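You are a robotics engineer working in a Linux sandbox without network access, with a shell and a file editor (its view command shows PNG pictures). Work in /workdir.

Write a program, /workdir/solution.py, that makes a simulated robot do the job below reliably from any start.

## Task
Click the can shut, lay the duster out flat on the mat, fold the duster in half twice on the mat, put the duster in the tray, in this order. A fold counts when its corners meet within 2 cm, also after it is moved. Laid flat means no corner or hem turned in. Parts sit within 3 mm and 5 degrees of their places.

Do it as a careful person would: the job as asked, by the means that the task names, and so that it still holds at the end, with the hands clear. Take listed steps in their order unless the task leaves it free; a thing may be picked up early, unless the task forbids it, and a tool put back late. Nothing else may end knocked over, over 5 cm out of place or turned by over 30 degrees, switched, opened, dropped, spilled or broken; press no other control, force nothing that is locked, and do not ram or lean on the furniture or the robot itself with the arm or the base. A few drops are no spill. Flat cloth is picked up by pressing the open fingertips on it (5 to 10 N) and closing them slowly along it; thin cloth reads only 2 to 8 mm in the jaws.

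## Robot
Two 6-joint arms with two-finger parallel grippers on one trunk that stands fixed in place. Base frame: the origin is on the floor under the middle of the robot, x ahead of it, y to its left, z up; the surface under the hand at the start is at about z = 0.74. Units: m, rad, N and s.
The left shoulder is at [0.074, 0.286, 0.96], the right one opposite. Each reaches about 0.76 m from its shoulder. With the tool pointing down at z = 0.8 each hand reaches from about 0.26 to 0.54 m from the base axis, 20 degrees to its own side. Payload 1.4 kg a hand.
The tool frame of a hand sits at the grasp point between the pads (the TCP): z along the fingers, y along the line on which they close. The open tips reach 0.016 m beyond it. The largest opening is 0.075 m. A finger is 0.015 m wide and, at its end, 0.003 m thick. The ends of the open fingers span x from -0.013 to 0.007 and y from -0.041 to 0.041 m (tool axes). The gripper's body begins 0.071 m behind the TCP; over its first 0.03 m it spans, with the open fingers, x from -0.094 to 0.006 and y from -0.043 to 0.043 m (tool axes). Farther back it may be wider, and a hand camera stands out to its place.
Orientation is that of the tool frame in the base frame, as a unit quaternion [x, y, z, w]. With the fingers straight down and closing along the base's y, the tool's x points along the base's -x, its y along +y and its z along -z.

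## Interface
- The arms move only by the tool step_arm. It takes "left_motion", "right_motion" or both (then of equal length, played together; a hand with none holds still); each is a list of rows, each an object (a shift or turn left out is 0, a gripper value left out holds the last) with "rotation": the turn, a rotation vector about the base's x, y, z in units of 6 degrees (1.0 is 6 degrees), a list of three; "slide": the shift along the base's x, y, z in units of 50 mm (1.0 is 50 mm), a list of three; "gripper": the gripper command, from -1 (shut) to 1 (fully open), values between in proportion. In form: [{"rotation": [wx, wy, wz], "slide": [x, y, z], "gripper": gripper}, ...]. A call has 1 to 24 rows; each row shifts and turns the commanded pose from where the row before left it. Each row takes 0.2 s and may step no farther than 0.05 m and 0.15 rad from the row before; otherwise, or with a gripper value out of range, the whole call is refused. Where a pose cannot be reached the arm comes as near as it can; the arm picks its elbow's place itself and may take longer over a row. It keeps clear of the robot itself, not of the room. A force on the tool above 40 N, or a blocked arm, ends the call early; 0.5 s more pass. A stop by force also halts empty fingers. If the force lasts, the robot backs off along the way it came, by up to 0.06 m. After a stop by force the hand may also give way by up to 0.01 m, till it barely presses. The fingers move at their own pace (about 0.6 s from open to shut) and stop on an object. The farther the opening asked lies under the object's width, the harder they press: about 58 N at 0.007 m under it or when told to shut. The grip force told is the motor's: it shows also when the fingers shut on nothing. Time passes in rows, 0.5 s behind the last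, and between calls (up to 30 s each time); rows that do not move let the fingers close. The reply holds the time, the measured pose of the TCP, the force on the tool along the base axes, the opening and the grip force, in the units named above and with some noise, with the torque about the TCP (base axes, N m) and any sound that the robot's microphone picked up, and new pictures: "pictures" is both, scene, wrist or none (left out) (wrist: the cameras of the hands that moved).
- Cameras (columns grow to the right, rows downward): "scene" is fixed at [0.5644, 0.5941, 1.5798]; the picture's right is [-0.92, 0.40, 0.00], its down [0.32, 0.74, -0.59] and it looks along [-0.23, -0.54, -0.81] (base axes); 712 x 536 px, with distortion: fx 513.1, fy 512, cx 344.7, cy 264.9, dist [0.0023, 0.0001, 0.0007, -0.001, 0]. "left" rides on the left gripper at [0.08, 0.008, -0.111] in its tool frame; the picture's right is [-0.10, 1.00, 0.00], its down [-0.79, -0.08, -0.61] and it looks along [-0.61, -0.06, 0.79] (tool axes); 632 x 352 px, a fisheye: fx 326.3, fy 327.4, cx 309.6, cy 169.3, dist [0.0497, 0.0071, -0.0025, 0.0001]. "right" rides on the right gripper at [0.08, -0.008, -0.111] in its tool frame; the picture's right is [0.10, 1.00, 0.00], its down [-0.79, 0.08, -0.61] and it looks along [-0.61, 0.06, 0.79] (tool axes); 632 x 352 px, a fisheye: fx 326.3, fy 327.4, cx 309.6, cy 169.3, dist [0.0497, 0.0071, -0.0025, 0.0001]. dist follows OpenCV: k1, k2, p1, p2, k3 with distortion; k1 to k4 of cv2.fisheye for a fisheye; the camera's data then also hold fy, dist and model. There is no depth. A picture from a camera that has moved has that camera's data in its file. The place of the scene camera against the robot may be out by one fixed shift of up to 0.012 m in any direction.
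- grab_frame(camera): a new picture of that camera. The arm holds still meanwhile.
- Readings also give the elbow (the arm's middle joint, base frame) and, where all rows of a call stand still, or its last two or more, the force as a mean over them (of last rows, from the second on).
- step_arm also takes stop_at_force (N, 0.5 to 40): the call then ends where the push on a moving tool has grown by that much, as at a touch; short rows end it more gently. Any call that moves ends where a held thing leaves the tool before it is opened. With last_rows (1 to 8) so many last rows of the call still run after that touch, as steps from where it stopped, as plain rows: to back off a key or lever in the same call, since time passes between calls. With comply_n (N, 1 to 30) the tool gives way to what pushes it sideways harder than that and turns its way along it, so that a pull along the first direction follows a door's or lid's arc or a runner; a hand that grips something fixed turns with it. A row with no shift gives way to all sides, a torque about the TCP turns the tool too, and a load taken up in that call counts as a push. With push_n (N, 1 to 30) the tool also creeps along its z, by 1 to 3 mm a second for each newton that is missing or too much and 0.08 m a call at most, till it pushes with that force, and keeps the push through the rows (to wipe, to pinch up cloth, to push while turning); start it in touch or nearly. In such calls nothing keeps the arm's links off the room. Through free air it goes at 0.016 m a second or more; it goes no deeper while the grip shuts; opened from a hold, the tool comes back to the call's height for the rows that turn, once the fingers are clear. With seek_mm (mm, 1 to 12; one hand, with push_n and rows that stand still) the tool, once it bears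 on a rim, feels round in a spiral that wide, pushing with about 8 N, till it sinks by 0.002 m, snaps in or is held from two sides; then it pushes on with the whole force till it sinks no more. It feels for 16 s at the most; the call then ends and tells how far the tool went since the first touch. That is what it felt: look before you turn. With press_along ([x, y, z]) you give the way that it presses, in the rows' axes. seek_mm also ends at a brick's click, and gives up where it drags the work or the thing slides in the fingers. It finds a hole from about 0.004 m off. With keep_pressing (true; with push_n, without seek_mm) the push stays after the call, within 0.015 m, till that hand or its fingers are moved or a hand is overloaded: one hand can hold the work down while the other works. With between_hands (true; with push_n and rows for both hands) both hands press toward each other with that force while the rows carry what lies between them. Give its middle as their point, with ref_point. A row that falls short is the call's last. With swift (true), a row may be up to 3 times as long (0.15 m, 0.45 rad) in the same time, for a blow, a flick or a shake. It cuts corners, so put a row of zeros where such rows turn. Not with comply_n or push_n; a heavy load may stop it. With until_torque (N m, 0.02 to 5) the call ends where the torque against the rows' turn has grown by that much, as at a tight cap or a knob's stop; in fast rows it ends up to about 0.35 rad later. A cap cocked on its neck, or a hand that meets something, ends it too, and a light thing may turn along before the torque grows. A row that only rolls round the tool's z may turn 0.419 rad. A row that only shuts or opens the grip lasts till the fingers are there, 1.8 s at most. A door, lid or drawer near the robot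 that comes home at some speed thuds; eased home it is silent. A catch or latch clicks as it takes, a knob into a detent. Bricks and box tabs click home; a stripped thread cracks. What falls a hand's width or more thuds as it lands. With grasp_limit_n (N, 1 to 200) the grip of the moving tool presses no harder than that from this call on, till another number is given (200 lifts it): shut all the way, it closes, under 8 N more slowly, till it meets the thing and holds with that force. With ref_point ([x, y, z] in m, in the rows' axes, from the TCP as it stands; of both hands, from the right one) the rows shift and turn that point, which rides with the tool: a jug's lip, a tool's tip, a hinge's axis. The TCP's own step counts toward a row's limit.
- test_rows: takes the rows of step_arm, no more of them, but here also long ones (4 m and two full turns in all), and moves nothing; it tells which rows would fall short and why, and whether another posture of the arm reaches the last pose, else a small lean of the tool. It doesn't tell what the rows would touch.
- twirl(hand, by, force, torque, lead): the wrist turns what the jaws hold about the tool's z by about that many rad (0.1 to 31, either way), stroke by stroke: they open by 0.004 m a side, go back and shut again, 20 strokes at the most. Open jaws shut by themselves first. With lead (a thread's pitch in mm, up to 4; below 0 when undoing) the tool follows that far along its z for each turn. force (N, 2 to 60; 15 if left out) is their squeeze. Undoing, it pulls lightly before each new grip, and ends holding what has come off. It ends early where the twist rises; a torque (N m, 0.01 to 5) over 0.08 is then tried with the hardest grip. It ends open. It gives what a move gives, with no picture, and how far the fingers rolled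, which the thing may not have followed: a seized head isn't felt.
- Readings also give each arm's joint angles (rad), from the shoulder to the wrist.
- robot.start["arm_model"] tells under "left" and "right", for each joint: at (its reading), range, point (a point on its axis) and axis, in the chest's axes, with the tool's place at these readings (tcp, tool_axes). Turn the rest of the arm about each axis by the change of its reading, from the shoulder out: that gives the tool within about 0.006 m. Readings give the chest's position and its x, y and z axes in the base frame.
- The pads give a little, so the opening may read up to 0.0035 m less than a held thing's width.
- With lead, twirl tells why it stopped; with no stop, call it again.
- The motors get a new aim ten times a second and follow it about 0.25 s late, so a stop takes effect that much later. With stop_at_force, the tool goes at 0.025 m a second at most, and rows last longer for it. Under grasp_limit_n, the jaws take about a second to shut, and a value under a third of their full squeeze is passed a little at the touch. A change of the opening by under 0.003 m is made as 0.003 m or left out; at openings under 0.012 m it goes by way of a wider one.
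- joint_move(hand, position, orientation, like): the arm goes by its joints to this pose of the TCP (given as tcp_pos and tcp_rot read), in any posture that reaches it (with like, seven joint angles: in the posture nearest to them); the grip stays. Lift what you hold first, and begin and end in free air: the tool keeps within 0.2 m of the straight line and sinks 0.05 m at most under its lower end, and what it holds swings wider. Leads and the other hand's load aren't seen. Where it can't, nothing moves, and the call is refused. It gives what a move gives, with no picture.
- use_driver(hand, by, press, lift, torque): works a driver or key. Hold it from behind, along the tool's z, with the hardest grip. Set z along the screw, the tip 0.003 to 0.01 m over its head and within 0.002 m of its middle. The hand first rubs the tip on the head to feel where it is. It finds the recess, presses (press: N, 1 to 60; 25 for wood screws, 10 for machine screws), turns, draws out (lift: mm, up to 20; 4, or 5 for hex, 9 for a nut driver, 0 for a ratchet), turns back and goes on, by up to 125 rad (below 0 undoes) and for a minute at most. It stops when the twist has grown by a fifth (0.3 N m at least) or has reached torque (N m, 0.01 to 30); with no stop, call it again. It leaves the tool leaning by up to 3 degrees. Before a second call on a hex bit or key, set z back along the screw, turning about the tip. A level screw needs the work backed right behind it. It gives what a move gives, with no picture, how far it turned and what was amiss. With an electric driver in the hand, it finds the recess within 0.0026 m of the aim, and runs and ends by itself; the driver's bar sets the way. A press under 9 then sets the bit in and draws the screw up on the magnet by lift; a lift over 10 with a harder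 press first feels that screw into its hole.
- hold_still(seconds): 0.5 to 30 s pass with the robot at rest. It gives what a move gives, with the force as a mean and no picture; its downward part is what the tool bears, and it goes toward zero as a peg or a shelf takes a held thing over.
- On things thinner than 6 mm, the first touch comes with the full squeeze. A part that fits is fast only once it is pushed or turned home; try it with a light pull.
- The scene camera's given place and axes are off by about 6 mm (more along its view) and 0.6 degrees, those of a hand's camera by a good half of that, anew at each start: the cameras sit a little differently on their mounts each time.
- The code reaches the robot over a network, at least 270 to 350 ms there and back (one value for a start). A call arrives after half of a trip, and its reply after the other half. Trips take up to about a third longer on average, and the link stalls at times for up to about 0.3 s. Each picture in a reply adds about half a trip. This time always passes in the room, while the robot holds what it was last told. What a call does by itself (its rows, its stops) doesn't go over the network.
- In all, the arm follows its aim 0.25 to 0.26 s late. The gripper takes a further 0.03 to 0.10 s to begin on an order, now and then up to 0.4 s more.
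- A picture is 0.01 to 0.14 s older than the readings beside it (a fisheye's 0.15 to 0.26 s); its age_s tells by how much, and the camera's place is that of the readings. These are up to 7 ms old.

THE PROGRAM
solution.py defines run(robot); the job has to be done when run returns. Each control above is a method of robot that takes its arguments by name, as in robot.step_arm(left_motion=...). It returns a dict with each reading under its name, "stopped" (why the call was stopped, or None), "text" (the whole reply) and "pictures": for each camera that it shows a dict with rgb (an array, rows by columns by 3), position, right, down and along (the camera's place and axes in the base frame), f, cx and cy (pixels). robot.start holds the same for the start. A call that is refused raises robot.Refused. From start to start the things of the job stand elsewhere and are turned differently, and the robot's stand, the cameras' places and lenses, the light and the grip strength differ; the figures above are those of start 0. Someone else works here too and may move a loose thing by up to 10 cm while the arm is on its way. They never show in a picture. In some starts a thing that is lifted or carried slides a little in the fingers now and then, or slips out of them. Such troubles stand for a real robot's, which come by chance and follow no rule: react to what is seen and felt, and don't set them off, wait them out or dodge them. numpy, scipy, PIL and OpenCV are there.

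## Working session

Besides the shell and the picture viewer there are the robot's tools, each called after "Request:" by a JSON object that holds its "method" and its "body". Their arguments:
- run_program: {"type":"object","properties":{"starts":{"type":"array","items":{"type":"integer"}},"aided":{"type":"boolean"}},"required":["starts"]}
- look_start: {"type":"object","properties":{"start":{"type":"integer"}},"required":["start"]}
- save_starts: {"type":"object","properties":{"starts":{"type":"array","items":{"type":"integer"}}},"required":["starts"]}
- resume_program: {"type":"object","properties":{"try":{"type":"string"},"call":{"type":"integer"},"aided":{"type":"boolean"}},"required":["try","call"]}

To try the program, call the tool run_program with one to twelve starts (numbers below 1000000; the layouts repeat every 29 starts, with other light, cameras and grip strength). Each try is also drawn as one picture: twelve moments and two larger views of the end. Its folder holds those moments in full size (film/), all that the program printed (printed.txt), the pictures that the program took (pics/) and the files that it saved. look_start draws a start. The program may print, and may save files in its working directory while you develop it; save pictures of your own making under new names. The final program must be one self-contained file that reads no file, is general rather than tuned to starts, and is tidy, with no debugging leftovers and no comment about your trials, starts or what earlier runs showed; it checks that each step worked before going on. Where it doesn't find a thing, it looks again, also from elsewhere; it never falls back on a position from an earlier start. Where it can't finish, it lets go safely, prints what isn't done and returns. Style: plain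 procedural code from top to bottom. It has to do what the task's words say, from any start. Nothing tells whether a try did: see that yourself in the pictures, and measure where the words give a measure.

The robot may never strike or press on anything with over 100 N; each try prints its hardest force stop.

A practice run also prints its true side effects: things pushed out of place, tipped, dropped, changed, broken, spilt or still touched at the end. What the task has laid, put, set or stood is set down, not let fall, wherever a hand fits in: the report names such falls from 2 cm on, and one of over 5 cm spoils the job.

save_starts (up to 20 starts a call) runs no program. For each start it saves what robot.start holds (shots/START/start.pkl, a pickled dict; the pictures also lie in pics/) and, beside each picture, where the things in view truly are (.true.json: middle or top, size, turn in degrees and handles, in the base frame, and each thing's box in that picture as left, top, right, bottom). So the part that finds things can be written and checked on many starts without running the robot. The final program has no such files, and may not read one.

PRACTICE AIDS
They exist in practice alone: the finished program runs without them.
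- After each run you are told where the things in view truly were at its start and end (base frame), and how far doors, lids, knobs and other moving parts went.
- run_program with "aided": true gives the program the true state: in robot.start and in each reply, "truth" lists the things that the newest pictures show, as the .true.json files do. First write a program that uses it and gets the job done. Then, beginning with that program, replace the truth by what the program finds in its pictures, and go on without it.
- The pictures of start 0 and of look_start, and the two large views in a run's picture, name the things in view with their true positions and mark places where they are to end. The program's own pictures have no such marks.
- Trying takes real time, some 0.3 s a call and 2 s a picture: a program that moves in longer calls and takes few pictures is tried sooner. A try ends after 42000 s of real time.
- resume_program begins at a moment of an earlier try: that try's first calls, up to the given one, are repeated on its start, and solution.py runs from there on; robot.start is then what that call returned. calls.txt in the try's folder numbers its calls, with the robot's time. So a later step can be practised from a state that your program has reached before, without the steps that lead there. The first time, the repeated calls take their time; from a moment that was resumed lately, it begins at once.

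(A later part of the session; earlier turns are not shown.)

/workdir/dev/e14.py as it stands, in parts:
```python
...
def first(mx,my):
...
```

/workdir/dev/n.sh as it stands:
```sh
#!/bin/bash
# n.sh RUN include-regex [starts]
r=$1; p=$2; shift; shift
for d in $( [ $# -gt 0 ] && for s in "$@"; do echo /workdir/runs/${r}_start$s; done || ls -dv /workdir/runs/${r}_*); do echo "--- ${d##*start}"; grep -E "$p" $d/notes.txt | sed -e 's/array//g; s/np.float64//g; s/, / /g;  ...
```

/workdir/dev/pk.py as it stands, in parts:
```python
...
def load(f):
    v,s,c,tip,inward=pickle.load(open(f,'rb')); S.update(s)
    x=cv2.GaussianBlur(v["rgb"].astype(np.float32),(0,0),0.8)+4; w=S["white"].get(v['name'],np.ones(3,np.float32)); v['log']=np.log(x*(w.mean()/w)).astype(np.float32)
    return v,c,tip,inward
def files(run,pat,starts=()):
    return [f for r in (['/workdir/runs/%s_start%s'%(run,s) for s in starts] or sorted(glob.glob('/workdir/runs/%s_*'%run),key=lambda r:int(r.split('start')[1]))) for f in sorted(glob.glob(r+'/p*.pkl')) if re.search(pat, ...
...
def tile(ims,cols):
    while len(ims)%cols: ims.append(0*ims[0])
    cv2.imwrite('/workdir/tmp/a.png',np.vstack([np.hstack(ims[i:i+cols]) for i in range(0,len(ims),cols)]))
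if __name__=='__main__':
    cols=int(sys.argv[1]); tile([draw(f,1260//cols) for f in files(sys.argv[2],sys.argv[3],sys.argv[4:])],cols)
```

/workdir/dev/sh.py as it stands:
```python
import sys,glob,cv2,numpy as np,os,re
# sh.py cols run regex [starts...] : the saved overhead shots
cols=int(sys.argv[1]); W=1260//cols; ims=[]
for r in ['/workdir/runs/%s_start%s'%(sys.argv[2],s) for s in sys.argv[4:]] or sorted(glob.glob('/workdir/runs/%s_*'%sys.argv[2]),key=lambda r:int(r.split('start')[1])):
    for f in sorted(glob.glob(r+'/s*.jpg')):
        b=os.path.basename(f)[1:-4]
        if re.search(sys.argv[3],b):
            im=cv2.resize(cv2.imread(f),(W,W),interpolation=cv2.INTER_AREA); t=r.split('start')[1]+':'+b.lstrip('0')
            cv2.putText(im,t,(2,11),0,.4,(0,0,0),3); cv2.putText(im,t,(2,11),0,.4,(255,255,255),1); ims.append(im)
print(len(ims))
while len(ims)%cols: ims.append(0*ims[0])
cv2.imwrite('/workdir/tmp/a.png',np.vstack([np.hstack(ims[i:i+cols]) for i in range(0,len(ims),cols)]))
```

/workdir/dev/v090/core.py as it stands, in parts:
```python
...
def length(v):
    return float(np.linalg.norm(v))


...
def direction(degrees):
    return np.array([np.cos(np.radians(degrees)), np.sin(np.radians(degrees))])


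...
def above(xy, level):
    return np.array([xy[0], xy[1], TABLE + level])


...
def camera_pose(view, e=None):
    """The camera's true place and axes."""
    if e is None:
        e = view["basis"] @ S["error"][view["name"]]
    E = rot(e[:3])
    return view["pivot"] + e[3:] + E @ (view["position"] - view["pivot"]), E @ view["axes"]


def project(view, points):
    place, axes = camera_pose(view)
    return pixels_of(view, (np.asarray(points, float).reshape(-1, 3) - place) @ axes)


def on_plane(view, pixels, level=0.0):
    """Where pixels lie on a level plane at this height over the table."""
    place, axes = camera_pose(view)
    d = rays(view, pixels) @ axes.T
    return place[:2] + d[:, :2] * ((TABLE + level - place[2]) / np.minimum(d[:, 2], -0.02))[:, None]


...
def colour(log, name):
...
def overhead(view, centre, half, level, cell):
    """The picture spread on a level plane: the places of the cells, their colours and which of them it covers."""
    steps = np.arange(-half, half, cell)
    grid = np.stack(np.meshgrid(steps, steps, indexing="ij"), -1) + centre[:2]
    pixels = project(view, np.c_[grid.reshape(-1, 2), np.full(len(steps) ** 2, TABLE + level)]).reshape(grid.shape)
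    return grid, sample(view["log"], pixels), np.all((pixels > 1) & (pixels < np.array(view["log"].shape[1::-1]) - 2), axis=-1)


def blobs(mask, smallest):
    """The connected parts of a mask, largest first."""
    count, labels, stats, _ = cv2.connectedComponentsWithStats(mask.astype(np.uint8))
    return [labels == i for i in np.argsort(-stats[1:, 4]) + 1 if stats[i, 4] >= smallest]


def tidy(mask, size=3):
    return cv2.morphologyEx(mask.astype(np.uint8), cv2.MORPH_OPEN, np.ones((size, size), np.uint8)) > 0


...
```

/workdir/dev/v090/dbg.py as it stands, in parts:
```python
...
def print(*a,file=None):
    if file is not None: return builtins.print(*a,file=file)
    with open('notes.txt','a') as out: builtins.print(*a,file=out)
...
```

View /workdir/tmp/a.png

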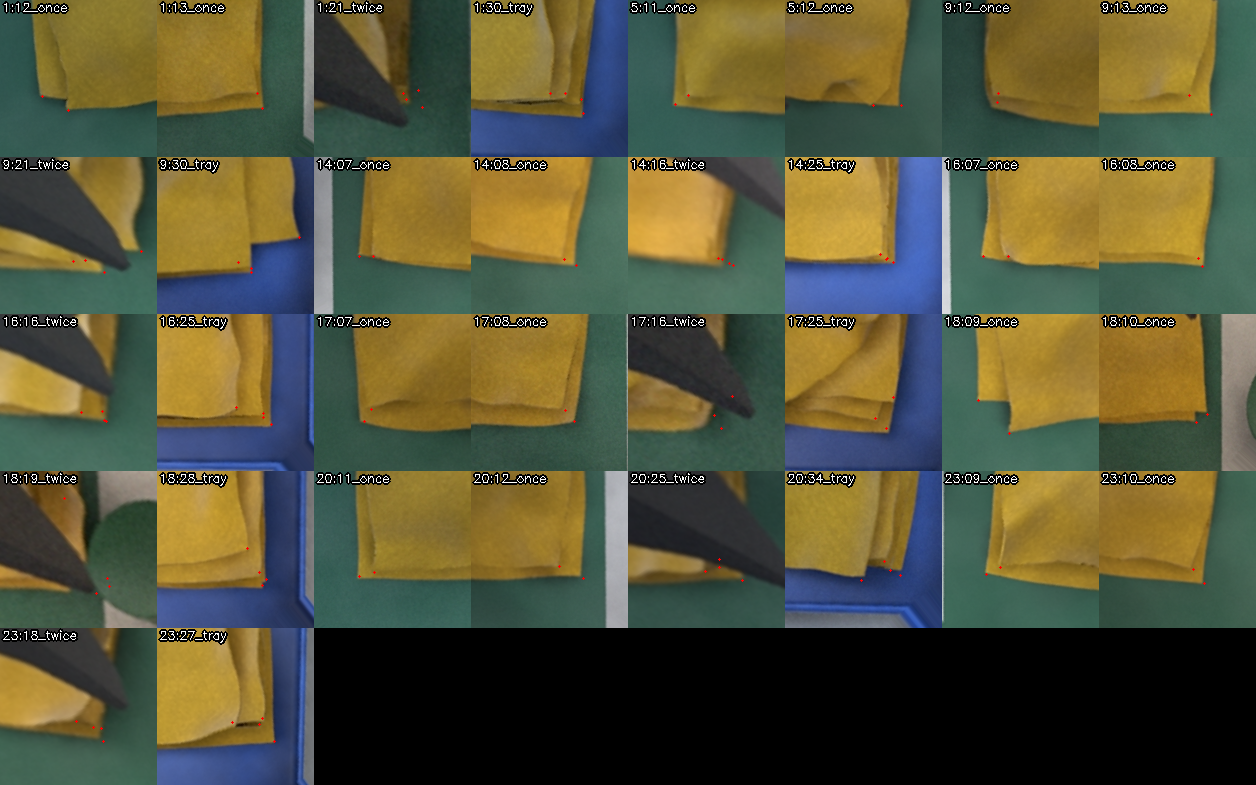

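```bash
cd /workdir/dev && ./n.sh 091 "coming|twice" 1 9 14 16 17 18 20 23; ./n.sh 091 "flat\?|truly t|side|smooth" 11 22 5 0 | sed -e 's/truly //g; s/flat? //g' | cut -c1-3800; python3 sh.py 10 091 "truly|turned" 11 22 0 5
```

```text
--- 1
#20 coming 0.26 [[331 -104 10] [323 -104 1] [329 -59 47] [345 -25 12]] [80 82]|#21 twicer 0.26 [[333 -89 8] [326 -88 1] [326 -85 13] [329 -84 14]] [12 14]|== twice t=709|
--- 9
#20 coming 0.25 [[323 18 1] [331 26 3] [333 40 23] [340 55 11]] [33 42]|#21 twicer 0.28 [[340 14 3] [329 37 1] [335 46 3] [333 51 6]] [32 38]|== twice t=696|Not done: fold the duster in half twice put the duster in the tray.|
--- 14
#15 coming 0.25 [[300 -23 1] [303 -18 7] [311 26 43] [319 42 20]] [65 70]|#16 twicer 0.26 [[302 -5 5] [302 -5 1] [303 -2 10] [305 0 3]] [8 10]|== twice t=493|
--- 16
#15 coming 0.25 [[311 -74 1] [315 -72 3] [324 -53 39] [356 -13 53]] [88 92]|#16 twicer 0.26 [[314 -60 3] [314 -60 1] [319 -59 3] [314 -55 16]] [14 16]|== twice t=450|
--- 17
#15 coming 0.26 [[307 -44 9] [315 -38 7] [329 -1 37] [337 25 16]] [68 76]|#16 twicer 0.26 [[325 -38 13] [309 -29 9] [317 -24 7] [372 21 11]] [76 81]|== twice t=423|
--- 18
#18 coming 0.24 [[324 -62 1] [319 -55 2] [338 -1 8] [328 2 22]] [63 67]|#19 twicer 0.25 [[318 -66 16] [318 -59 1] [353 -52 32] [314 -51 1]] [47 50]|== twice t=582|
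--- 20
#24 coming 0.26 [[311 40 3] [315 46 15] [324 72 47] [311 86 22]] [50 56]|#25 twicer 0.27 [[313 59 1] [320 63 14] [317 65 11] [313 70 15]] [15 18]|== twice t=628|
--- 23
#17 coming 0.25 [[306 -32 1] [313 -28 6] [328 18 40] [330 28 10]] [65 67]|#18 twicer 0.26 [[314 -16 11] [310 -11 1] [314 -8 20] [317 -7 4]] [16 20]|== twice t=538|
--- 11
54 seek r p[0.377 -0.149 0.771] aim[0.377 -0.149 0.771] f[-0.4 0.2 2.4] o0.0574 hand: it sank and bears again or is held from two sides; the com|0.214 [0.143 0.172 0.139 0.076] [0.191 0.163] [90 5 180 20 98 3 138 0] 0.095|#1 t=88 0.22 [7 17 6 11 15 15] z [0 2 0 0]|0.486 [0.328 0.009 0.286 0.213] [0.294 0.327] [39 0 180 20 180 20 81 2] 0.003|#6 t=292 0.51 [2 27 25 28 29 27] z [0 0 0 1]| side N -1|0.489 [0.307 0.229 0.097 0.24 ] [0.306 0.259] [64 8 180 20 180 20 55 0] 0.003|#7 t=358 0.50 [5 27 26 27 22 30] z [0 0 0 2]|0.186 [0.061 0.159 0.126 0.13 ] [0.134 0.196] [180 20 73 7 180 20 81 1] 0.018|#11 t=532 0.20 [3 13 4 8 11 10] z [3 2 1 0]|0.863 [0.261 0.269 0.28 0.283] [0.395 0.363] [34 0 86 7 98 4 89 4] 0.022|#14 t=704 0.89 [28 26 27 28 40 36] z [0 0 1 1]| smooth right -174| smooth right -84|0.882 [0.266 0.262 0.28 0.283] [0.393 0.364] [86 0 87 7 98 4 89 4] 0.022|#15 t=751 0.90 [28 26 26 28 40 36] z [0 0 1 1]| side N -9|0.943 [0.283 0.283 0.281 0.279] [0.409 0.384] [91 1 180 20 92 1 96 3] 0.009|#16 t=844 0.96 [28 28 27 28 41 38] z [0 0 1 3]| smooth right -43|0.908 [0.288 0.288 0.267 0.278] [0.406 0.376] [91 1 85 8 92 1 99 2] 0.012|#17 t=869 0.93 [28 29 28 26 41 38] z [0 0 1 2]| side N -3|
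--- 22
0.272 [0.104 0.156 0.201 0.144] [0.216 0.18 ] [63 11 180 20 78 5 180 20] 0.176|#1 t=129 0.25 [9 17 10 11 12 19] z [0 2 0 0]|0.279 [0.095 0.148 0.198 0.15 ] [0.213 0.179] [72 8 180 20 180 20 114 4] 0.177|#2 t=172 0.24 [9 17 9 11 12 19] z [0 2 0 0]|0.342 [0.17 0.17 0.14 0.152] [0.187 0.252] [180 20 180 20 180 20 92 2] -0.004|#7 t=354 0.32 [4 18 10 19 18 16] z [1 0 2 0]|0.316 [0.118 0.239 0.087 0.203] [0.259 0.219] [46 0 112 4 121 0 86 4] -0.014|#11 t=562 0.32 [5 16 11 11 18 12] z [2 0 0 1]|0.327 [0.12 0.225 0.142 0.186] [0.253 0.223] [50 0 114 3 180 20 85 5] -0.010|#12 t=751 0.33 [4 16 11 12 18 12] z [2 0 0 1]|
--- 5
0.234 [0.104 0.183 0.101 0.146] [0.173 0.209] [180 20 180 20 95 2 58 0] 0.120|#1 t=123 0.22 [9 15 6 12 11 18] z [0 2 0 1]|0.905 [0.272 0.281 0.314 0.259] [0.387 0.411] [83 1 90 1 59 0 75 1] 0.013|#4 t=297 0.93 [27 29 27 26 40 37] z [1 1 0 3]| smooth left 6| smooth left 96| smooth left 96| smooth left 186|0.909 [0.279 0.28 0.31 0.258] [0.391 0.406] [92 1 91 1 61 1 82 1] 0.010|#5 t=368 0.93 [28 29 27 26 40 38] z [1 1 0 3]| side N -1|0.945 [0.278 0.281 0.315 0.273] [0.398 0.419] [116 0 91 0 69 1 74 2] -0.015|#6 t=466 0.96 [29 29 29 28 41 39] z [1 1 0 3]| smooth right -135| smooth left 0| smooth left 90| smooth left 90| smooth left 180|0.926 [0.282 0.281 0.309 0.258] [0.395 0.412] [106 1 90 2 67 1 86 3] -0.015|#7 t=556 0.95 [29 29 28 27 41 38] z [1 0 0 3]| side N 3|0.950 [0.279 0.289 0.317 0.277] [0.4 0.417] [100 1 91 1 66 1 54 0] -0.011|#8 t=644 0.96 [28 29 29 28 41 39] z [1 0 0 3]| smooth left 1| smooth left 91| smooth left 91| smooth left 181|0.936 [0.287 0.288 0.309 0.262] [0.397 0.412] [99 3 91 1 69 1 61 1] -0.015|#9 t=712 0.95 [29 29 28 27 41 39] z [1 0 0 3]| side N 3| half x 0.322 aside 1 across 292 turn -4|
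--- 0
0.241 [0.221 0.118 0.137 0.101] [0.206 0.19 ] [67 11 180 20 105 2 87 3] 0.115|#1 t=134 0.24 [10 15 9 11 11 20] z [0 1 0 0]|0.950 [0.284 0.282 0.282 0.294] [0.406 0.393] [89 6 131 0 89 2 95 2] -0.019|#4 t=274 0.98 [28 28 30 29 41 39] z [0 1 0 0]| smooth right -48|0.939 [0.285 0.285 0.291 0.295] [0.406 0.394] [89 6 87 7 87 3 95 2] -0.019|#5 t=297 0.96 [28 28 30 29 41 39] z [0 2 0 0]| side N 2| half x 0.339 aside -39 across 291 turn 17| half x 0.340 aside -12 across 292 turn 16| half x 0.340 aside -11 across 292 turn 16|
25
```

View /workdir/tmp/a.png

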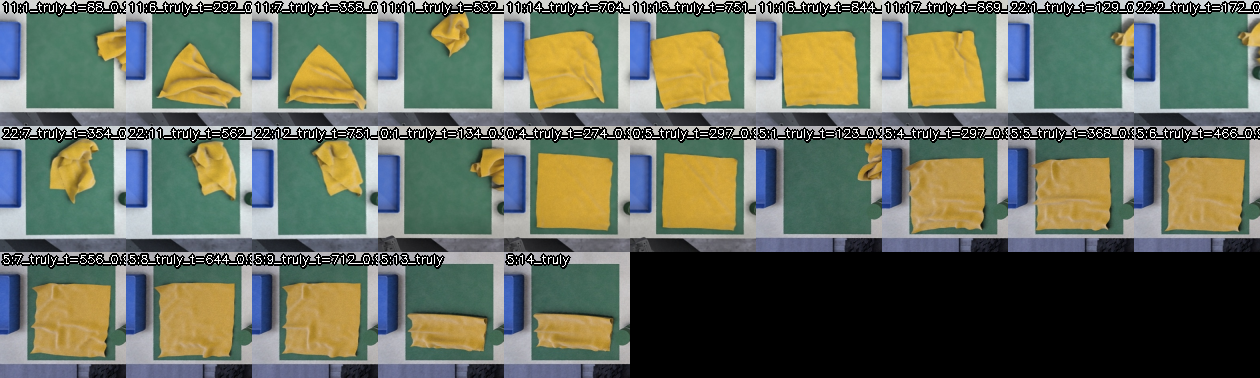

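```bash
cd /workdir/dev && ./n.sh 091 "hang|tail|next|wedge|regrip|crept|pinch|truly t" 22 11 | sed -e 's/roll [^ ]* lean [^ ]* off [^ ]* [^ ]* //g; s/pinch //g' | cut -c1-4200; python3 sh.py 9 091 "hang|wedge" 22 11
```

```text
--- 22
#1 truly t=129 0.25 [9 17 10 11 12 19] z [0 2 0 0]| right take_one w 40 z 19.6 up 9 o 0.0|#2 truly t=172 0.24 [9 17 9 11 12 19] z [0 2 0 0]| right take_one w 40 z 8.2 up 13 o 1.9|#3 hang 0.11 [4 16 6 13 17 12] z [17 18 34 29]| tail [0.384 0.096] 83 0.04 0.04 0.164|#4 hang 0.11 [3 16 8 12 16 13] z [16 16 32 28]| regrip [0.379 0.05 ] 180 0 0| right take_corner w 58 z 0.3 up 19 o 3.0|#5 hang 0.11 [2 23 5 18 22 19] z [41 41 19 24]| tail [0.4 0.127] 180 0 0 0.2|#6 hang 0.12 [3 23 6 20 25 19] z [40 40 17 21]| regrip [0.405 0.099] 68 0.04 0.06| right take_corner w 58 z 1.6 up 5 o 2.7|#7 truly t=354 0.32 [4 18 10 19 18 16] z [1 0 2 0]| crept 2 0.0019|#8 hang 0.12 [6 22 6 19 25 17] z [16 20 38 34]| regrip [0.388 0.11 ] 67 0.08 0.12| right take_corner w 58 z 1.1 up 6 o 8.9|#9 hang 0.10 [2 17 10 15 16 16] z [34 35 18 20]| tail [0.404 0.116] 73 0.04 0.08 0.185|#10 hang 0.12 [3 18 9 16 17 18] z [32 34 16 18]| regrip [0.417 -0.017] 29 0.025 0.025| right take_corner w 58 z -0.6 up 18 o 7.0|#11 truly t=562 0.32 [5 16 11 11 18 12] z [2 0 0 1]| right take_one w 40 z 7.0 up 26 o 0.0|#12 truly t=751 0.33 [4 16 11 12 18 12] z [2 0 0 1]| right take_one w 40 z 6.0 up 26 o 1.9|#13 hang 0.13 [26 17 15 8 12 30] z [16 42 26 11]| tail [0.372 0.13 ] 180 0 0 0.199|#14 hang 0.13 [26 16 15 8 12 29] z [17 43 28 14]| regrip [0.367 0.097] 86 0.04 0.25| right take_corner w 58 z -0.8 up 13 o 3.0|#15 hang 0.16 [16 14 21 20 8 27] z [3 0 4 23]| tail [0.515 0.106] 44 0.12 0.04 0.231| left <genexpr> w 40 z 1.1 up 14 o 1.6| next [0.418 0.078] 87 0.12 0.06 0.186|#16 wedge 0.34 [24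 24 18 19 2 31] z [1 0 0 6]| left take_corner w 58 z 1.5 up 16 o 3.8|
--- 11
#1 truly t=88 0.22 [7 17 6 11 15 15] z [0 2 0 0]| right take_one w 40 z 9.7 up 15 o 2.7|#2 hang 0.15 [16 16 8 10 11 22] z [32 21 33 39]| tail None|#3 hang 0.14 [16 12 8 10 12 19] z [34 21 31 38]| regrip [0.5 0.014] 133 0.06 0.025| right take_corner w 58 z 1.7 up 19 o 3.0|#4 hang 0.09 [2 25 7 21 26 20] z [41 40 15 21]| tail [0.417 0.121] 180 0 0 0.202| left <genexpr> w 40 z 1.1 up 16 o 2.7| next [0.457 0.203] 101 0.025 0.06 0.26|#5 wedge 0.27 [3 28 4 27 29 26] z [6 3 0 0]| left take_corner w 58 z -1.4 up 6 o 1.9|#6 truly t=292 0.51 [2 27 25 28 29 27] z [0 0 0 1]| right take_corner w 58 z 2.2 up 19 o 4.2| left take_corner w 58 z -1.0 up 27 o 1.5|#7 truly t=358 0.50 [5 27 26 27 22 30] z [0 0 0 2]| crept 3 0.0015|#8 hang 0.16 [12 18 21 26 7 35] z [17 9 22 43]| regrip [0.338 -0.023] 86 0.04 0.06| right take_corner w 58 z 1.7 up 23 o 3.8|#9 hang 0.13 [7 18 5 14 12 21] z [35 41 23 21]| tail [0.391 0.116] 91 0.06 0.04 0.191|#10 hang 0.12 [7 19 6 15 12 22] z [35 42 24 21]| regrip [0.472 0.1 ] 27 0.08 0.025| right take_corner w 58 z 2.8 up 5 o 1.9|#11 truly t=532 0.20 [3 13 4 8 11 10] z [3 2 1 0]| crept 5 0.0015|#12 hang 0.12 [14 23 24 15 36 7] z [7 20 43 19]| tail [0.438 0.261] 68 0.12 0.08 0.331| left <genexpr> w 40 z -1.4 up 21 o 1.9| next [0.362 0.109] 180 0 0 0.24|#13 wedge 0.56 [28 23 24 16 35 12] z [3 2 4 0]| left take_corner w 58 z -0.4 up 21 o 2.3|#14 truly t=704 0.89 [28 26 27 28 40 36] z [0 0 1 1]|#15 truly t=751 0.90 [28 26 26 28 40 36] z [0 0 1 1]| right take_corner w 58 z 0.1 up 18 o 2.3| left take_corner w 58 z 0.3 up 30 o 2.3|#16 truly t=844 0.96 [28 28 27 28 41 38] z [0 0 1 3]|#17 truly t=869 0.93 [28 29 28 26 41 38] z [0 0 1 2]| right take_corner w 58 z 0.4 up 8 o 2.3| left take_corner w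 58 z -0.8 up 29 o 1.5|
20
```

View /workdir/tmp/a.png

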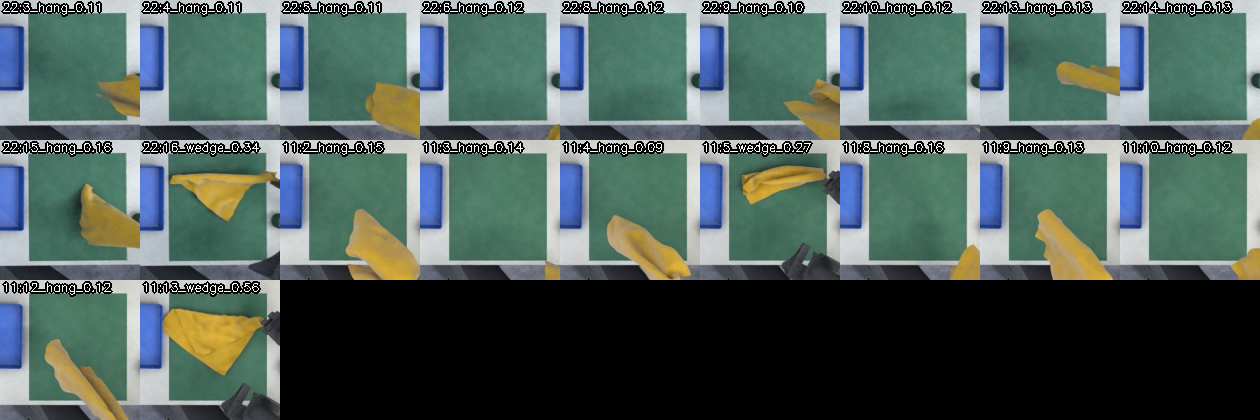

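```bash
cd /workdir/dev && cat > ed1.py <<'P'
import sys
exec(open('pk.py').read().split("if __name__")[0])
ims=[]
for f in files('091','tray')+files('083','twice'):
    v,c,tip,inward=load(f); m=c[:,:2].mean(0)+0.025*direction(inward); lev=0.007 if 'tray' in f else 0.003
    grid,log,seen=overhead(v,m,0.052,lev,0.0005)
    g=cv2.GaussianBlur(log[...,:2].mean(2),(0,0),1.0); e=np.hypot(cv2.Sobel(g,-1,1,0),cv2.Sobel(g,-1,0,1))/8
    im=np.dstack([np.clip(255-e/0.03*255,0,255).astype(np.uint8)]*3)
    for p in c:
        q=(on_plane(v,project(v,p),lev)[0]-grid[0,0])/0.0005; cv2.circle(im,(int(q[1]),int(q[0])),2,(0,0,255),-1)
    im=cv2.resize(im[::-1,::-1],(208,208)).copy(); cv2.putText(im,f.split('start')[1][:-4].replace('/p0',':'),(2,11),0,.4,(255,0,0),1); ims.append(im)
    pl=camera_pose(v)[0]-above(m,0); print(np.round(pl*1000),end=' ')
tile(ims,5)
P
python3 ed1.py
```

```text
[-67. -52. 186.] [-83. -50. 188.] [-76. -60. 191.] [-62. -50. 191.] [-79. -79. 190.] [-68. -41. 185.] [-56. -54. 182.] [-79. -40. 188.] [-54.  91. 194.] [-57.  87. 192.] [-47.  80. 182.] [-53.  89. 185.] [-42.  73. 187.] [-42. 105. 187.] [-53.  94. 187.] 
```

View /workdir/tmp/a.png

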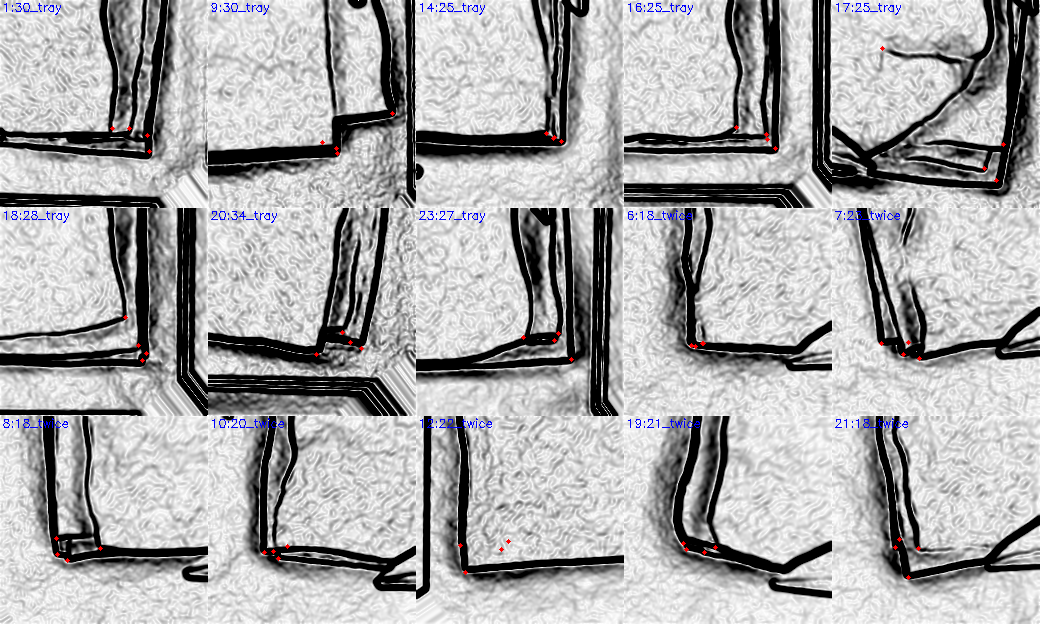

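```bash
cd /workdir/dev && cat >> see.py <<'P'


def layer_corners(view, near, inward, level):
    """At a folded corner: the tip that all layers' hems frame, and the tip of the top layer, whose edges show as fine shadows."""
    grid, log, seen = overhead(view, near + 0.03 * direction(inward), 0.075, level, 0.0005)
    cloth = blobs(tidy(colour(log, "yellow") & seen), 8000)
    if not cloth:
        return None
    shade = cv2.GaussianBlur(log[..., :2].mean(2), (0, 0), 1.3)
    edge = np.hypot(cv2.Sobel(shade, -1, 1, 0), cv2.Sobel(shade, -1, 0, 1))
    lines = blobs(edge > THR * np.median(edge[cloth[0]]), MINL)
    room = cv2.distanceTransform((cloth[0] & ~np.any(lines, axis=0)).astype(np.uint8), cv2.DIST_L2, 5)
    top = blobs(room > RAD, 1000)
    if not top:
        return None
    hems = np.array([direction(inward - 45), direction(inward + 45)])
    tips = []
    for mask, reach, rim in ((cloth[0], 0.035, 0.0), (top[0], 0.008, 0.0005 * RAD + 0.0015)):
        inside = grid[mask] @ hems.T
        tips.append((inside[inside.sum(1) < inside.sum(1).min() + reach].min(0) - rim) @ hems)
    DBG[:] = grid, log, top[0], np.any(lines, axis=0) #dbg
    return tips
P
cat > ed2.py <<'P'
import sys
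exec(open('pk.py').read().split("if __name__")[0]); DBG=[]
F=files('091','once|tray')+files('083','once|twice'); data=[]
for THR,MINL,RAD in eval(sys.argv[1]):
    ims=[];errs=[]
    for f in F:
        v,c,tip,inward=load(f); lev=0.009 if 'tray' in f else 0.004
        near=c[np.linalg.norm(c[:,:2]-tip,axis=1)<0.12]; near=near[np.argsort(near[:,2])]; P=on_plane(v,project(v,near),lev)
        r=layer_corners(v,near[0,:2],inward,lev)
        if r is None: print('none',f); continue
        true=np.linalg.norm(near[:,None,:2]-near[None,:,:2],axis=2).max()*1000; got=length(r[0]-r[1])*1000; errs.append(got-true)
        grid,log,top,lines=DBG; im=np.clip(np.exp(log)[...,::-1],0,255).astype(np.uint8); im[lines]//=2; im[top]=im[top]*0.8+50
        Q=lambda p:tuple(int(x) for x in ((p-grid[0,0])/0.0005)[::-1])
        im=im.copy()
        for p in P: cv2.circle(im,Q(p),3,(0,0,255),-1)
        for p in r: cv2.circle(im,Q(p),6,(255,0,0),2)
        im=cv2.resize(im[::-1,::-1][30:-30,30:-30],(126,126),interpolation=cv2.INTER_AREA).copy(); cv2.putText(im,'%s %.0f/%.0f'%(f.split('start')[1].split('/')[0],got,true),(2,11),0,.4,(255,255,255),1); ims.append(im)
    e=np.array(errs); print(THR,MINL,RAD,'med %.1f mad %.1f over5 %d under5 %d'%(np.median(e),np.abs(e).mean(),(e>5).sum(),(e<-5).sum()))
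tile(ims,10)
P
python3 ed2.py "[(2,100,6),(2.5,60,6),(3,60,6),(3.5,40,6),(3,60,10),(2.2,150,10),(2.5,80,10)]"
```

```text
2 100 6 med 2.9 mad 5.7 over5 9 under5 6
2.5 60 6 med 2.5 mad 5.4 over5 7 under5 6
3 60 6 med 1.7 mad 5.6 over5 5 under5 7
3.5 40 6 med 1.0 mad 5.9 over5 3 under5 10
3 60 10 med 1.9 mad 5.1 over5 7 under5 6
2.2 150 10 med 2.7 mad 5.5 over5 13 under5 4
2.5 80 10 med 2.6 mad 5.1 over5 8 under5 4
```

View /workdir/tmp/a.png

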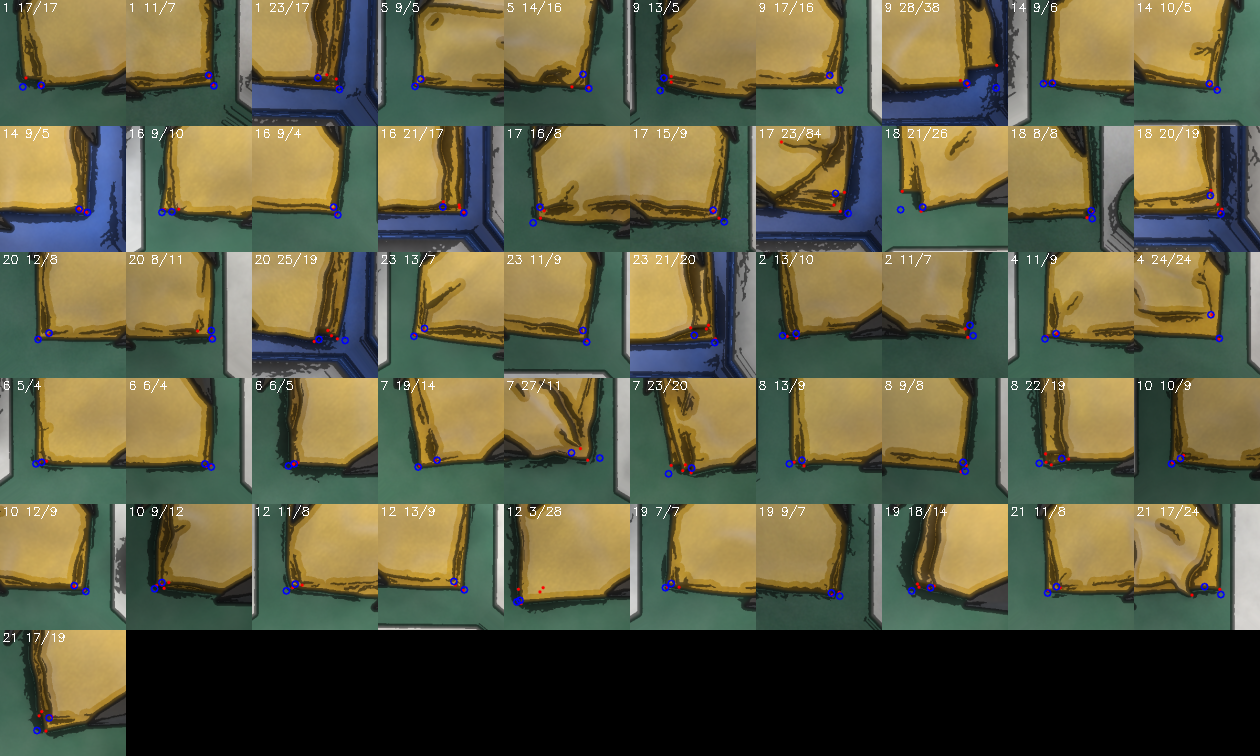

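```bash
cd /workdir/dev && python3 - <<'P'
import glob,re
rows=[];first=[]
for f in sorted(glob.glob('/workdir/runs/0[6-9]*/notes.txt')):
    L=open(f).read().split('\n')
    for i,l in enumerate(L):
        if l.startswith(' regrip') and 'None' not in l:
            before=[x for x in L[:i] if ' hang ' in x]
            o=None
            for x in L[i+1:i+6]:
                if x.startswith(' pinch'): o=x.split()[-1]; w=x.split()[4]
                elif ' hang ' in x and o and before:
                    z=lambda s:sorted(map(int,re.findall(r'\d+',s.split(' z ')[1])))
                    try: rows.append((float(o),w,z(before[-1]),z(x),re.sub(r'.*\]\), ','',l)))
                    except Exception as e: pass
                    break
                else: break
        if l.startswith(' crept') or ' take_one ' in l:
            if i+1<len(L) and ' hang ' in L[i+1] and ' z ' in L[i+1]: first.append((l.split()[0],l.split()[-1],sorted(map(int,re.findall(r'\d+',L[i+1].split(' z ')[1])))))
for r in sorted(rows): print(*r)
print(len(first), sorted((z[0],k[0]) for k,o,z in first))
P
```

```text
1.8 lean [13, 18, 26, 37] [5, 17, 18, 41] 38, (0.12, 0.12))
1.9 45 [12, 19, 26, 41] [7, 20, 20, 42] 78, (0.08, 0.04))
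2.0 58 [16, 22, 31, 43] [7, 19, 20, 43] 93, (0.06, 0.06))
2.0 lean [7, 19, 21, 46] [12, 17, 25, 39] 90, (0.06, 0.08))
2.2 58 [11, 17, 29, 39] [13, 18, 28, 31] 132, (0.04, 0.06))
2.3 45 [19, 23, 30, 35] [8, 21, 23, 41] 126, (0.04, 0.04))
2.4 58 [14, 21, 30, 44] [15, 24, 30, 42] 98, (0.025, 0.04))
2.7 45 [17, 20, 27, 43] [10, 20, 24, 42] 95, (0.06, 0.06))
2.8 58 [9, 17, 24, 43] [24, 30, 35, 45] 56, (0.08, 0.08))
2.9 58 [2, 3, 4, 26] [12, 24, 24, 41] 180, (0, 0))
3.0 58 [10, 19, 22, 42] [28, 43, 45, 48] 111, (0.04, 0.04))
3.0 58 [14, 17, 28, 43] [0, 3, 4, 23] 86, (0.04, 0.25))
3.0 58 [16, 16, 28, 32] [19, 24, 41, 41] 180, (0, 0))
3.0 58 [21, 31, 34, 38] [15, 21, 40, 41] 133, (0.06, 0.025))
3.1 58 [4, 16, 19, 43] [22, 27, 36, 42] 136, (0.04, 0.08))
3.1 58 [9, 11, 29, 30] [29, 36, 40, 40] 114, (0.025, 0.06))
3.2 58 [10, 21, 23, 43] [10, 21, 23, 43] 117, (0.025, 0.06))
3.2 lean [8, 19, 22, 44] [12, 21, 24, 42] 104, (0.08, 0.04))
3.6 58 [7, 18, 20, 43] [0, 3, 14, 24] 97, (0.08, 0.12))
3.7 58 [8, 19, 21, 45] [21, 24, 37, 42] 180, (0, 0))
3.8 58 [9, 17, 22, 43] [21, 23, 35, 41] 86, (0.04, 0.06))
4.0 58 [6, 17, 19, 44] [21, 23, 43, 45] 99, (0.04, 0.06))
4.3 60 [6, 18, 19, 44] [23, 25, 34, 43] 180, (0, 0))
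4.7 lean [12, 20, 24, 40] [17, 20, 39, 40] 108, (0.08, 0.06))
7.6 58 [21, 30, 30, 44] [14, 24, 26, 41] 43, (0.08, 0.04))
7.7 58 [10, 19, 24, 41] [6, 16, 18, 44] 180, (0, 0))
8.9 58 [16, 20, 34, 38] [18, 20, 34, 35] 67, (0.08, 0.12))
87 [(0, 'c'), (0, 'c'), (0, 'c'), (0, 'c'), (0, 'c'), (1, 'c'), (2, 'c'), (4, 'c'), (5, 'c'), (5, 'c'), (5, 'c'), (6, 'c'), (6, 'c'), (6, 'c'), (6, 'c'), (6, 'c'), (6, 'c'), (6, 'c'), (6, 'c'), (7, 'c'), (7, 'c'), (7, 'c'), (7, 'c'), (7, 'c'), (7, 'c'), (7, 'c'), (7, 'c'), (7, 'c'), (7, 'c'), (7, 'c'), (7, 'c'), (7, 'c'), (8, 'c'), (8, 'c'), (8, 'c'), (8, 'c'), (8, 'c'), (8, 'c'), (8, 'c'), (8, 'c'), (8, 'c'), (8, 'c'), (8, 'c'), (8, 'c'), (8, 'c'), (8, 'c'), (8, 'c'), (8, 'c'), (9, 'c'), (9, 'c'), (9, 'c'), (9, 'c'), (9, 'c'), (9, 'c'), (9, 'c'), (9, 'c'), (9, 'c'), (9, 'c'), (9, 'c'), (9, 'c'), (10, 'c'), (10, 'c'), (10, 'c'), (10, 'c'), (10, 'c'), (10, 'c'), (10, 'c'), (10, 'c'), (10, 'c'), (10, 'c'), (11, 'c'), (11, 'p'), (12, 'c'), (12, 'c'), (12, 'c'), (12, 'c'), (14, 'c'), (14, 'c'), (15, 'c'), (15, 'c'), (16, 'c'), (17, 'c'), (17, 'p'), (20, 'c'), (20, 'c'), (20, 'p'), (21, 'p')]
```

```bash
cd /workdir/runs && grep -H " hang " 0[6-9]*/notes.txt | python3 -c "
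import sys,re
for l in sys.stdin:
    if ' z ' not in l: continue
    z=sorted(map(int,re.findall(r'\d+',l.split(' z ')[1])))
    if z[0]<=2 or (z[0]>=21): print(l.strip().replace('/notes.txt',''))
"; grep -h "trail" 091_start22/log.txt | tail -12 | cut -c1-220; grep -h STOP 083*/log.txt 091*/log.txt | awk '{print $2}' | sort | uniq -c; grep -h "out of reach" 083*/log.txt 091*/log.txt | awk '{print $2}' | sort | uniq -c
```

```text
072_start16:#10 hang 0.24 [21, 19, 14, 17, 5, 24] z [ 1  1  3 17]
072_start17:#16 hang 0.21 [7, 5, 14, 7, 10, 10] z [0 2 1 0]
074_start5:#2 hang 0.32 [15, 23, 6, 13, 12, 26] z [0 0 0 1]
080_start0:#4 hang 0.11 [21, 6, 4, 19, 16, 5] z [28 48 43 45]
080_start0:#5 hang 0.11 [22, 6, 4, 22, 18, 5] z [26 48 43 47]
080_start1:#4 hang 0.17 [16, 10, 22, 11, 11, 26] z [14  0  3 24]
080_start16:#4 hang 0.09 [22, 4, 24, 6, 21, 24] z [43 21 23 45]
080_start16:#9 hang 0.12 [10, 10, 11, 2, 11, 8] z [40 36 29 40]
080_start16:#10 hang 0.11 [10, 11, 13, 2, 13, 9] z [40 36 28 40]
080_start16:#13 hang 0.11 [10, 14, 6, 16, 22, 8] z [45 35 24 30]
080_start16:#14 hang 0.10 [11, 13, 7, 17, 23, 7] z [45 34 23 29]
080_start28:#3 hang 0.42 [10, 19, 13, 15, 13, 25] z [0 1 0 0]
080_start28:#8 hang 0.16 [14, 6, 12, 23, 14, 11] z [23  8  9  0]
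080_start28:#9 hang 0.13 [15, 2, 9, 23, 14, 9] z [44 30 30 21]
080_start5:#4 hang 0.11 [12, 8, 18, 10, 9, 20] z [34 23 25 43]
080_start5:#5 hang 0.14 [13, 4, 19, 9, 10, 21] z [34 22 24 42]
083_start15:#7 hang 0.12 [6, 20, 6, 11, 14, 17] z [36 42 22 27]
083_start15:#8 hang 0.13 [6, 22, 5, 13, 16, 19] z [38 44 23 26]
083_start15:#10 hang 0.29 [7, 19, 14, 18, 13, 21] z [1 1 2 0]
083_start15:#17 hang 0.12 [23, 11, 10, 24, 28, 2] z [26  4  2  3]
083_start3:#4 hang 0.12 [16, 4, 18, 6, 13, 21] z [37 21 24 42]
083_start3:#5 hang 0.15 [16, 5, 18, 6, 12, 22] z [36 21 24 42]
091_start11:#2 hang 0.15 [16, 16, 8, 10, 11, 22] z [32 21 33 39]
091_start11:#3 hang 0.14 [16, 12, 8, 10, 12, 19] z [34 21 31 38]
091_start11:#9 hang 0.13 [7, 18, 5, 14, 12, 21] z [35 41 23 21]
091_start11:#10 hang 0.12 [7, 19, 6, 15, 12, 22] z [35 42 24 21]
091_start22:#15 hang 0.16 [16, 14, 21, 20, 8, 27] z [ 3  0  4 23]
973 trail<regrip r [337  -1 423] d[-2 -4 -3] y43 p44 r-0.2 f[-3 -3 -4] o1.9  
975 trail<regrip r [299  59 424] d[ 1 -2  6] y43 p49 r-0.5 f[-1 -3 -1] o1.9  
977 trail<regrip r [302  62 389] d[-2 -4  1] y43 p41 r-0.5 f[-2 -2 -4] o1.9  
979 trail<regrip r [379  59 310] d[ 1 -2  0] y43 p35 r-0.4 f[0 2 2] o1.9  
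982 trail<regrip r [547  55 123] d[3 2 7] y42 p39 r-0.0 f[-5 -4 -2] o1.9  
983 trail<regrip r [593  55  32] d[7 2 8] y43 p44 r0.1 f[-5 -3  1] o1.9  
1019 trail<take_hem r [380  89 204] d[-2 -3 -4] y-46 p-1 r12.5 f[-1  0 -2] o3.0  
1021 trail<take_hem r [382  96 223] d[0 0 0] y-36 p5 r12.2 f[-2 -3 -1] o3.0   right hand out of reach, approached as far as the arm can: row 2 (row 2: joint 4 at its end (1 is at the shoulder); short by 0.005 m and 0.035
1022 trail<take_hem r [381  91 222] d[0 0 0] y-34 p6 r11.1 f[-3 -4 -2] o3.0   right hand out of reach, approached as far as the arm can: row 1 (row 1: joint 4 at its end (1 is at the shoulder); short by 0.024 m and 0.122
1023 trail<take_hem r [380  94 227] d[0 0 0] y-32 p8 r11.9 f[-3 -3 -2] o3.0   right hand out of reach, approached as far as the arm can: row 1 (row 1: joint 4 at its end (1 is at the shoulder); short by 0.019 m and 0.087
1024 trail<take_hem r [380  96 238] d[0 0 0] y-27 p10 r12.9 f[-3 -4 -3] o3.0   right hand out of reach, approached as far as the arm can: row 1 (row 1: joint 4 at its end (1 is at the shoulder); short by 0.009 m and 0.05
1028 trail<take_hem r [366 -71 127] d[5 2 3] y70 p19 r0.6 f[3 2 0] o3.0  
     11 scoop<fold_again
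     12 scoop<stow
     14 seat_lid<close_can
     19 shut<pinch
      1 trail<take_hem
      3 lower<pinch
      1 move_tray<clear_mat
      1 pinch<take_corner
      1 sweep<lay_out
      4 trail<regrip
     31 trail<take_hem
      8 travel<hover
      8 travel<park
      4 travel<stand
      3 travel<take_hem
```

```bash
cd /workdir/runs && python3 - <<'P'
import glob,re
rows=[]
for f in sorted(glob.glob('0[7-9]*/notes.txt')):
    L=open(f).read().split('\n')
    for i,l in enumerate(L):
        if ' hang ' in l and ' z ' in l and L[i+1].startswith(' tail'):
            z=sorted(map(int,re.findall(r'\d+',l.split(' z ')[1])))
            t=re.sub(r'.*\]\), ','',L[i+1]); t=t.replace('(','').replace(')','').split(', ')
            res=''
            for x in L[i+2:i+14]:
                if x.startswith(' pinch'): res+=' p'+x.split()[-1]
                elif x.startswith(' next'): y=re.sub(r'.*\]\), ','',x).replace('(','').replace(')','').split(', '); res+=' next%s/%s'%(y[0][-4:],y[-1][-5:])
                elif ' hang ' in x: res+=' REGRIP'; break
                elif 'truly' in x: res+=' => '+x.split()[3]; break
            rows.append((z[0],z[2],t[0][-4:],t[-1][-5:],res))
import collections
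good=[r for r in rows if '=>' in r[4] and float(r[4].split('=>')[1])>0.6]
print(len(rows),len(good),sorted(float(r[4].split('=>')[1]) for r in good))
print(sorted((r[3],r[0]) for r in good)[:12])
for r in sorted(rows):
    if r not in good: print(*r)
P
```

```text
107 55 [0.7, 0.72, 0.74, 0.79, 0.82, 0.82, 0.83, 0.84, 0.84, 0.84, 0.84, 0.87, 0.88, 0.88, 0.88, 0.88, 0.89, 0.89, 0.89, 0.89, 0.9, 0.9, 0.9, 0.91, 0.91, 0.92, 0.92, 0.92, 0.92, 0.93, 0.93, 0.93, 0.93, 0.93, 0.93, 0.93, 0.93, 0.93, 0.93, 0.94, 0.94, 0.94, 0.94, 0.94, 0.94, 0.95, 0.95, 0.95, 0.95, 0.95, 0.96, 0.96, 0.97, 0.98, 0.98]
[('0.216', 0), ('0.224', 13), ('0.246', 8), ('0.247', 17), ('0.248', 15), ('0.273', 9), ('0.274', 10), ('0.284', 7), ('0.285', 8), ('0.286', 8), ('0.287', 12), ('0.289', 6)]
0 4 44 0.231  p1.6 next87/0.186 p3.8
0 9 76 0.17  REGRIP
1 3 180 0.226  REGRIP
5 18 85 0.361  p2.5 next90/0.24 p1.8
5 18 90 0.355  p2.0 next94/0.25 p0.0 p0.0 p0.0
6 19 88 0.322  p0.0 p0.0 p0.0 REGRIP
7 19 180 0.312  p2.3 next89/0.264 p2.0 REGRIP
7 20 116 0.251  p2.4 next93/0.229 p2.2
7 20 88 0.31  p0.0 p0.0 p0.0 REGRIP
7 20 92 0.317  p2.5 next92/0.247 p1.5 => 0.24
7 21 79 0.31  p0.0 p2.2 => 0.20
7 21 89 0.315  p1.8 next90/0.259 p2.1 REGRIP
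8 21 85 0.325  p0.3 p0.0 p0.4 REGRIP
8 21 87 0.306  p0.0 p0.0 REGRIP
8 21 87 0.309  p0.0 p0.0 p0.0 REGRIP
9 20 90 0.299  p3.2 next180/0.252 p3.1 => 0.46
9 21 82 0.335  p2.1 next93/0.216 p1.8 REGRIP
9 22 88 0.317  p1.5 next89/0.261 p1.9 REGRIP
9 22 89 0.276  p3.2 next139/0.234 p2.7
9 23 127 0.224  REGRIP
10 23 180 0.216  REGRIP
10 24 94 0.219  p2.9 next42/0.332 p4.0 => 0.34
10 25 180 0.236  REGRIP
11 26 180 0.199  REGRIP
12 24 34 0.292  p2.2 next83/0.212 p1.8
12 24 84 0.224  REGRIP
12 24 89 0.307  p0.0 p5.2 next91/0.188 => 0.49
12 27 88 0.268  REGRIP
12 28 87 0.274  p0.0 p1.6 next93/0.279 p2.2 => 0.38
14 26 114 0.224  p1.8 next180/0.197 => 0.60
14 28 180 0.229  REGRIP
14 31 57 0.267  REGRIP
15 29 96 0.16 
15 30 79 0.237  REGRIP
15 32 77 0.253  REGRIP
15 40 180 0.202  p2.7 next101/0.26 p1.9 => 0.51
17 29 83 0.164  REGRIP
17 31 96 0.196  REGRIP
18 34 73 0.185  REGRIP
19 41 180 0.2  REGRIP
20 28 96 0.198  REGRIP
20 31 103 0.175  REGRIP
20 32 180 0.191  REGRIP
21 33 None  None  REGRIP
21 35 91 0.191  REGRIP
21 37 96 0.207  REGRIP
21 43 180 0.174  REGRIP
22 36 119 0.164  REGRIP
23 34 70 0.183  REGRIP
24 35 70 0.181  REGRIP
28 45 180 0.162  REGRIP
29 40 None  None  REGRIP
```

```bash
cd /workdir/dev && cat > ed3.py <<'P'
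import sys
exec(open('pk.py').read().split("if __name__")[0]); DBG=[]; THR,MINL,RAD=2.7,70,10
for f in files('091','once|tray')+files('083','once|twice'):
    v,c,tip,inward=load(f); lev=0.009 if 'tray' in f else 0.004
    near=c[np.linalg.norm(c[:,:2]-tip,axis=1)<0.12]; near=near[np.argsort(near[:,2])]
    r=layer_corners(v,near[0,:2],inward,lev); grid,log,top,lines=DBG
    shade = cv2.GaussianBlur(log[..., :2].mean(2), (0, 0), 1.3); edge = np.hypot(cv2.Sobel(shade, -1, 1, 0), cv2.Sobel(shade, -1, 0, 1))
    cloth=colour(log,'yellow'); deep=cv2.erode(cloth.astype(np.uint8),np.ones((21,21),np.uint8))>0
    hems = np.array([direction(inward - 45), direction(inward + 45)]); u=(grid-r[0])@hems.T; deep&=(u.min(2)>0.022)&(u.sum(2)<0.1)
    m=np.median(edge[cloth]); print(f.split('start')[1].split('/')[0]+f[-8:-4],'%.3f'%m,[int((edge[deep]>k*m).sum()) for k in (4,6)],int((edge[deep]>0.12).sum()),end=' | ')
P
python3 ed3.py; echo; ./n.sh 083 "square" 6 7 8 10 12 19 21
```

```text
1once 0.034 [0, 0] 0 | 1once 0.042 [0, 0] 10 | 1tray 0.042 [420, 310] 535 | 5once 0.043 [3, 0] 21 | 5once 0.034 [0, 0] 0 | 9once 0.037 [0, 0] 3 | 9once 0.034 [0, 0] 0 | 9tray 0.032 [644, 295] 771 | 14once 0.035 [0, 0] 0 | 14once 0.031 [0, 0] 0 | 14tray 0.031 [0, 0] 0 | 16once 0.034 [0, 0] 0 | 16once 0.031 [0, 0] 0 | 16tray 0.036 [295, 263] 305 | 17once 0.037 [2, 0] 22 | 17once 0.040 [0, 0] 0 | 17tray 0.046 [574, 252] 1268 | 18once 0.033 [0, 0] 0 | 18once 0.038 [0, 0] 2 | 18tray 0.033 [0, 0] 0 | 20once 0.038 [0, 0] 0 | 20once 0.039 [0, 0] 7 | 20tray 0.041 [166, 113] 205 | 23once 0.040 [0, 0] 167 | 23once 0.033 [0, 0] 0 | 23tray 0.035 [688, 472] 741 | 2once 0.036 [0, 0] 1 | 2once 0.041 [0, 0] 0 | 4once 0.039 [0, 0] 25 | 4once 0.049 [139, 62] 365 | 6once 0.035 [0, 0] 0 | 6once 0.030 [0, 0] 0 | 6wice 0.033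 [0, 0] 3 | 7once 0.034 [0, 0] 0 | 7once 0.050 [855, 214] 1495 | 7wice 0.036 [143, 78] 229 | 8once 0.032 [0, 0] 0 | 8once 0.030 [0, 0] 0 | 8wice 0.034 [7, 4] 8 | 10once 0.040 [0, 0] 20 | 10once 0.033 [0, 0] 0 | 10wice 0.037 [0, 0] 21 | 12once 0.037 [0, 0] 5 | 12once 0.033 [0, 0] 0 | 12wice 0.035 [0, 0] 0 | 19once 0.031 [0, 0] 0 | 19once 0.033 [0, 0] 0 | 19wice 0.029 [4, 0] 4 | 21once 0.034 [0, 0] 1 | 21once 0.044 [92, 71] 163 | 21wice 0.033 [0, 0] 0 | 
--- 6
square? 0.256 [0.151 0.153 0.151 0.147] [86 5 93 2 91 4 89 1]|
--- 7
square? 0.279 [0.164 0.153 0.162 0.146] [83 3 96 4 92 7 103 5]|
--- 8
square? 0.261 [0.164 0.151 0.149 0.144] [83 4 96 2 90 3 93 4]|
--- 10
square? 0.261 [0.162 0.154 0.151 0.146] [83 3 92 3 91 2 88 5]|
--- 12
square? 0.254 [0.153 0.156 0.13 0.16 ] [85 5 93 5 100 3 85 4]|
--- 19
square? 0.254 [0.157 0.156 0.14 0.148] [84 4 94 6 94 3 87 6]|
--- 21
square? 0.258 [0.144 0.155 0.144 0.163] [86 4 94 5 89 5 89 3]|
```

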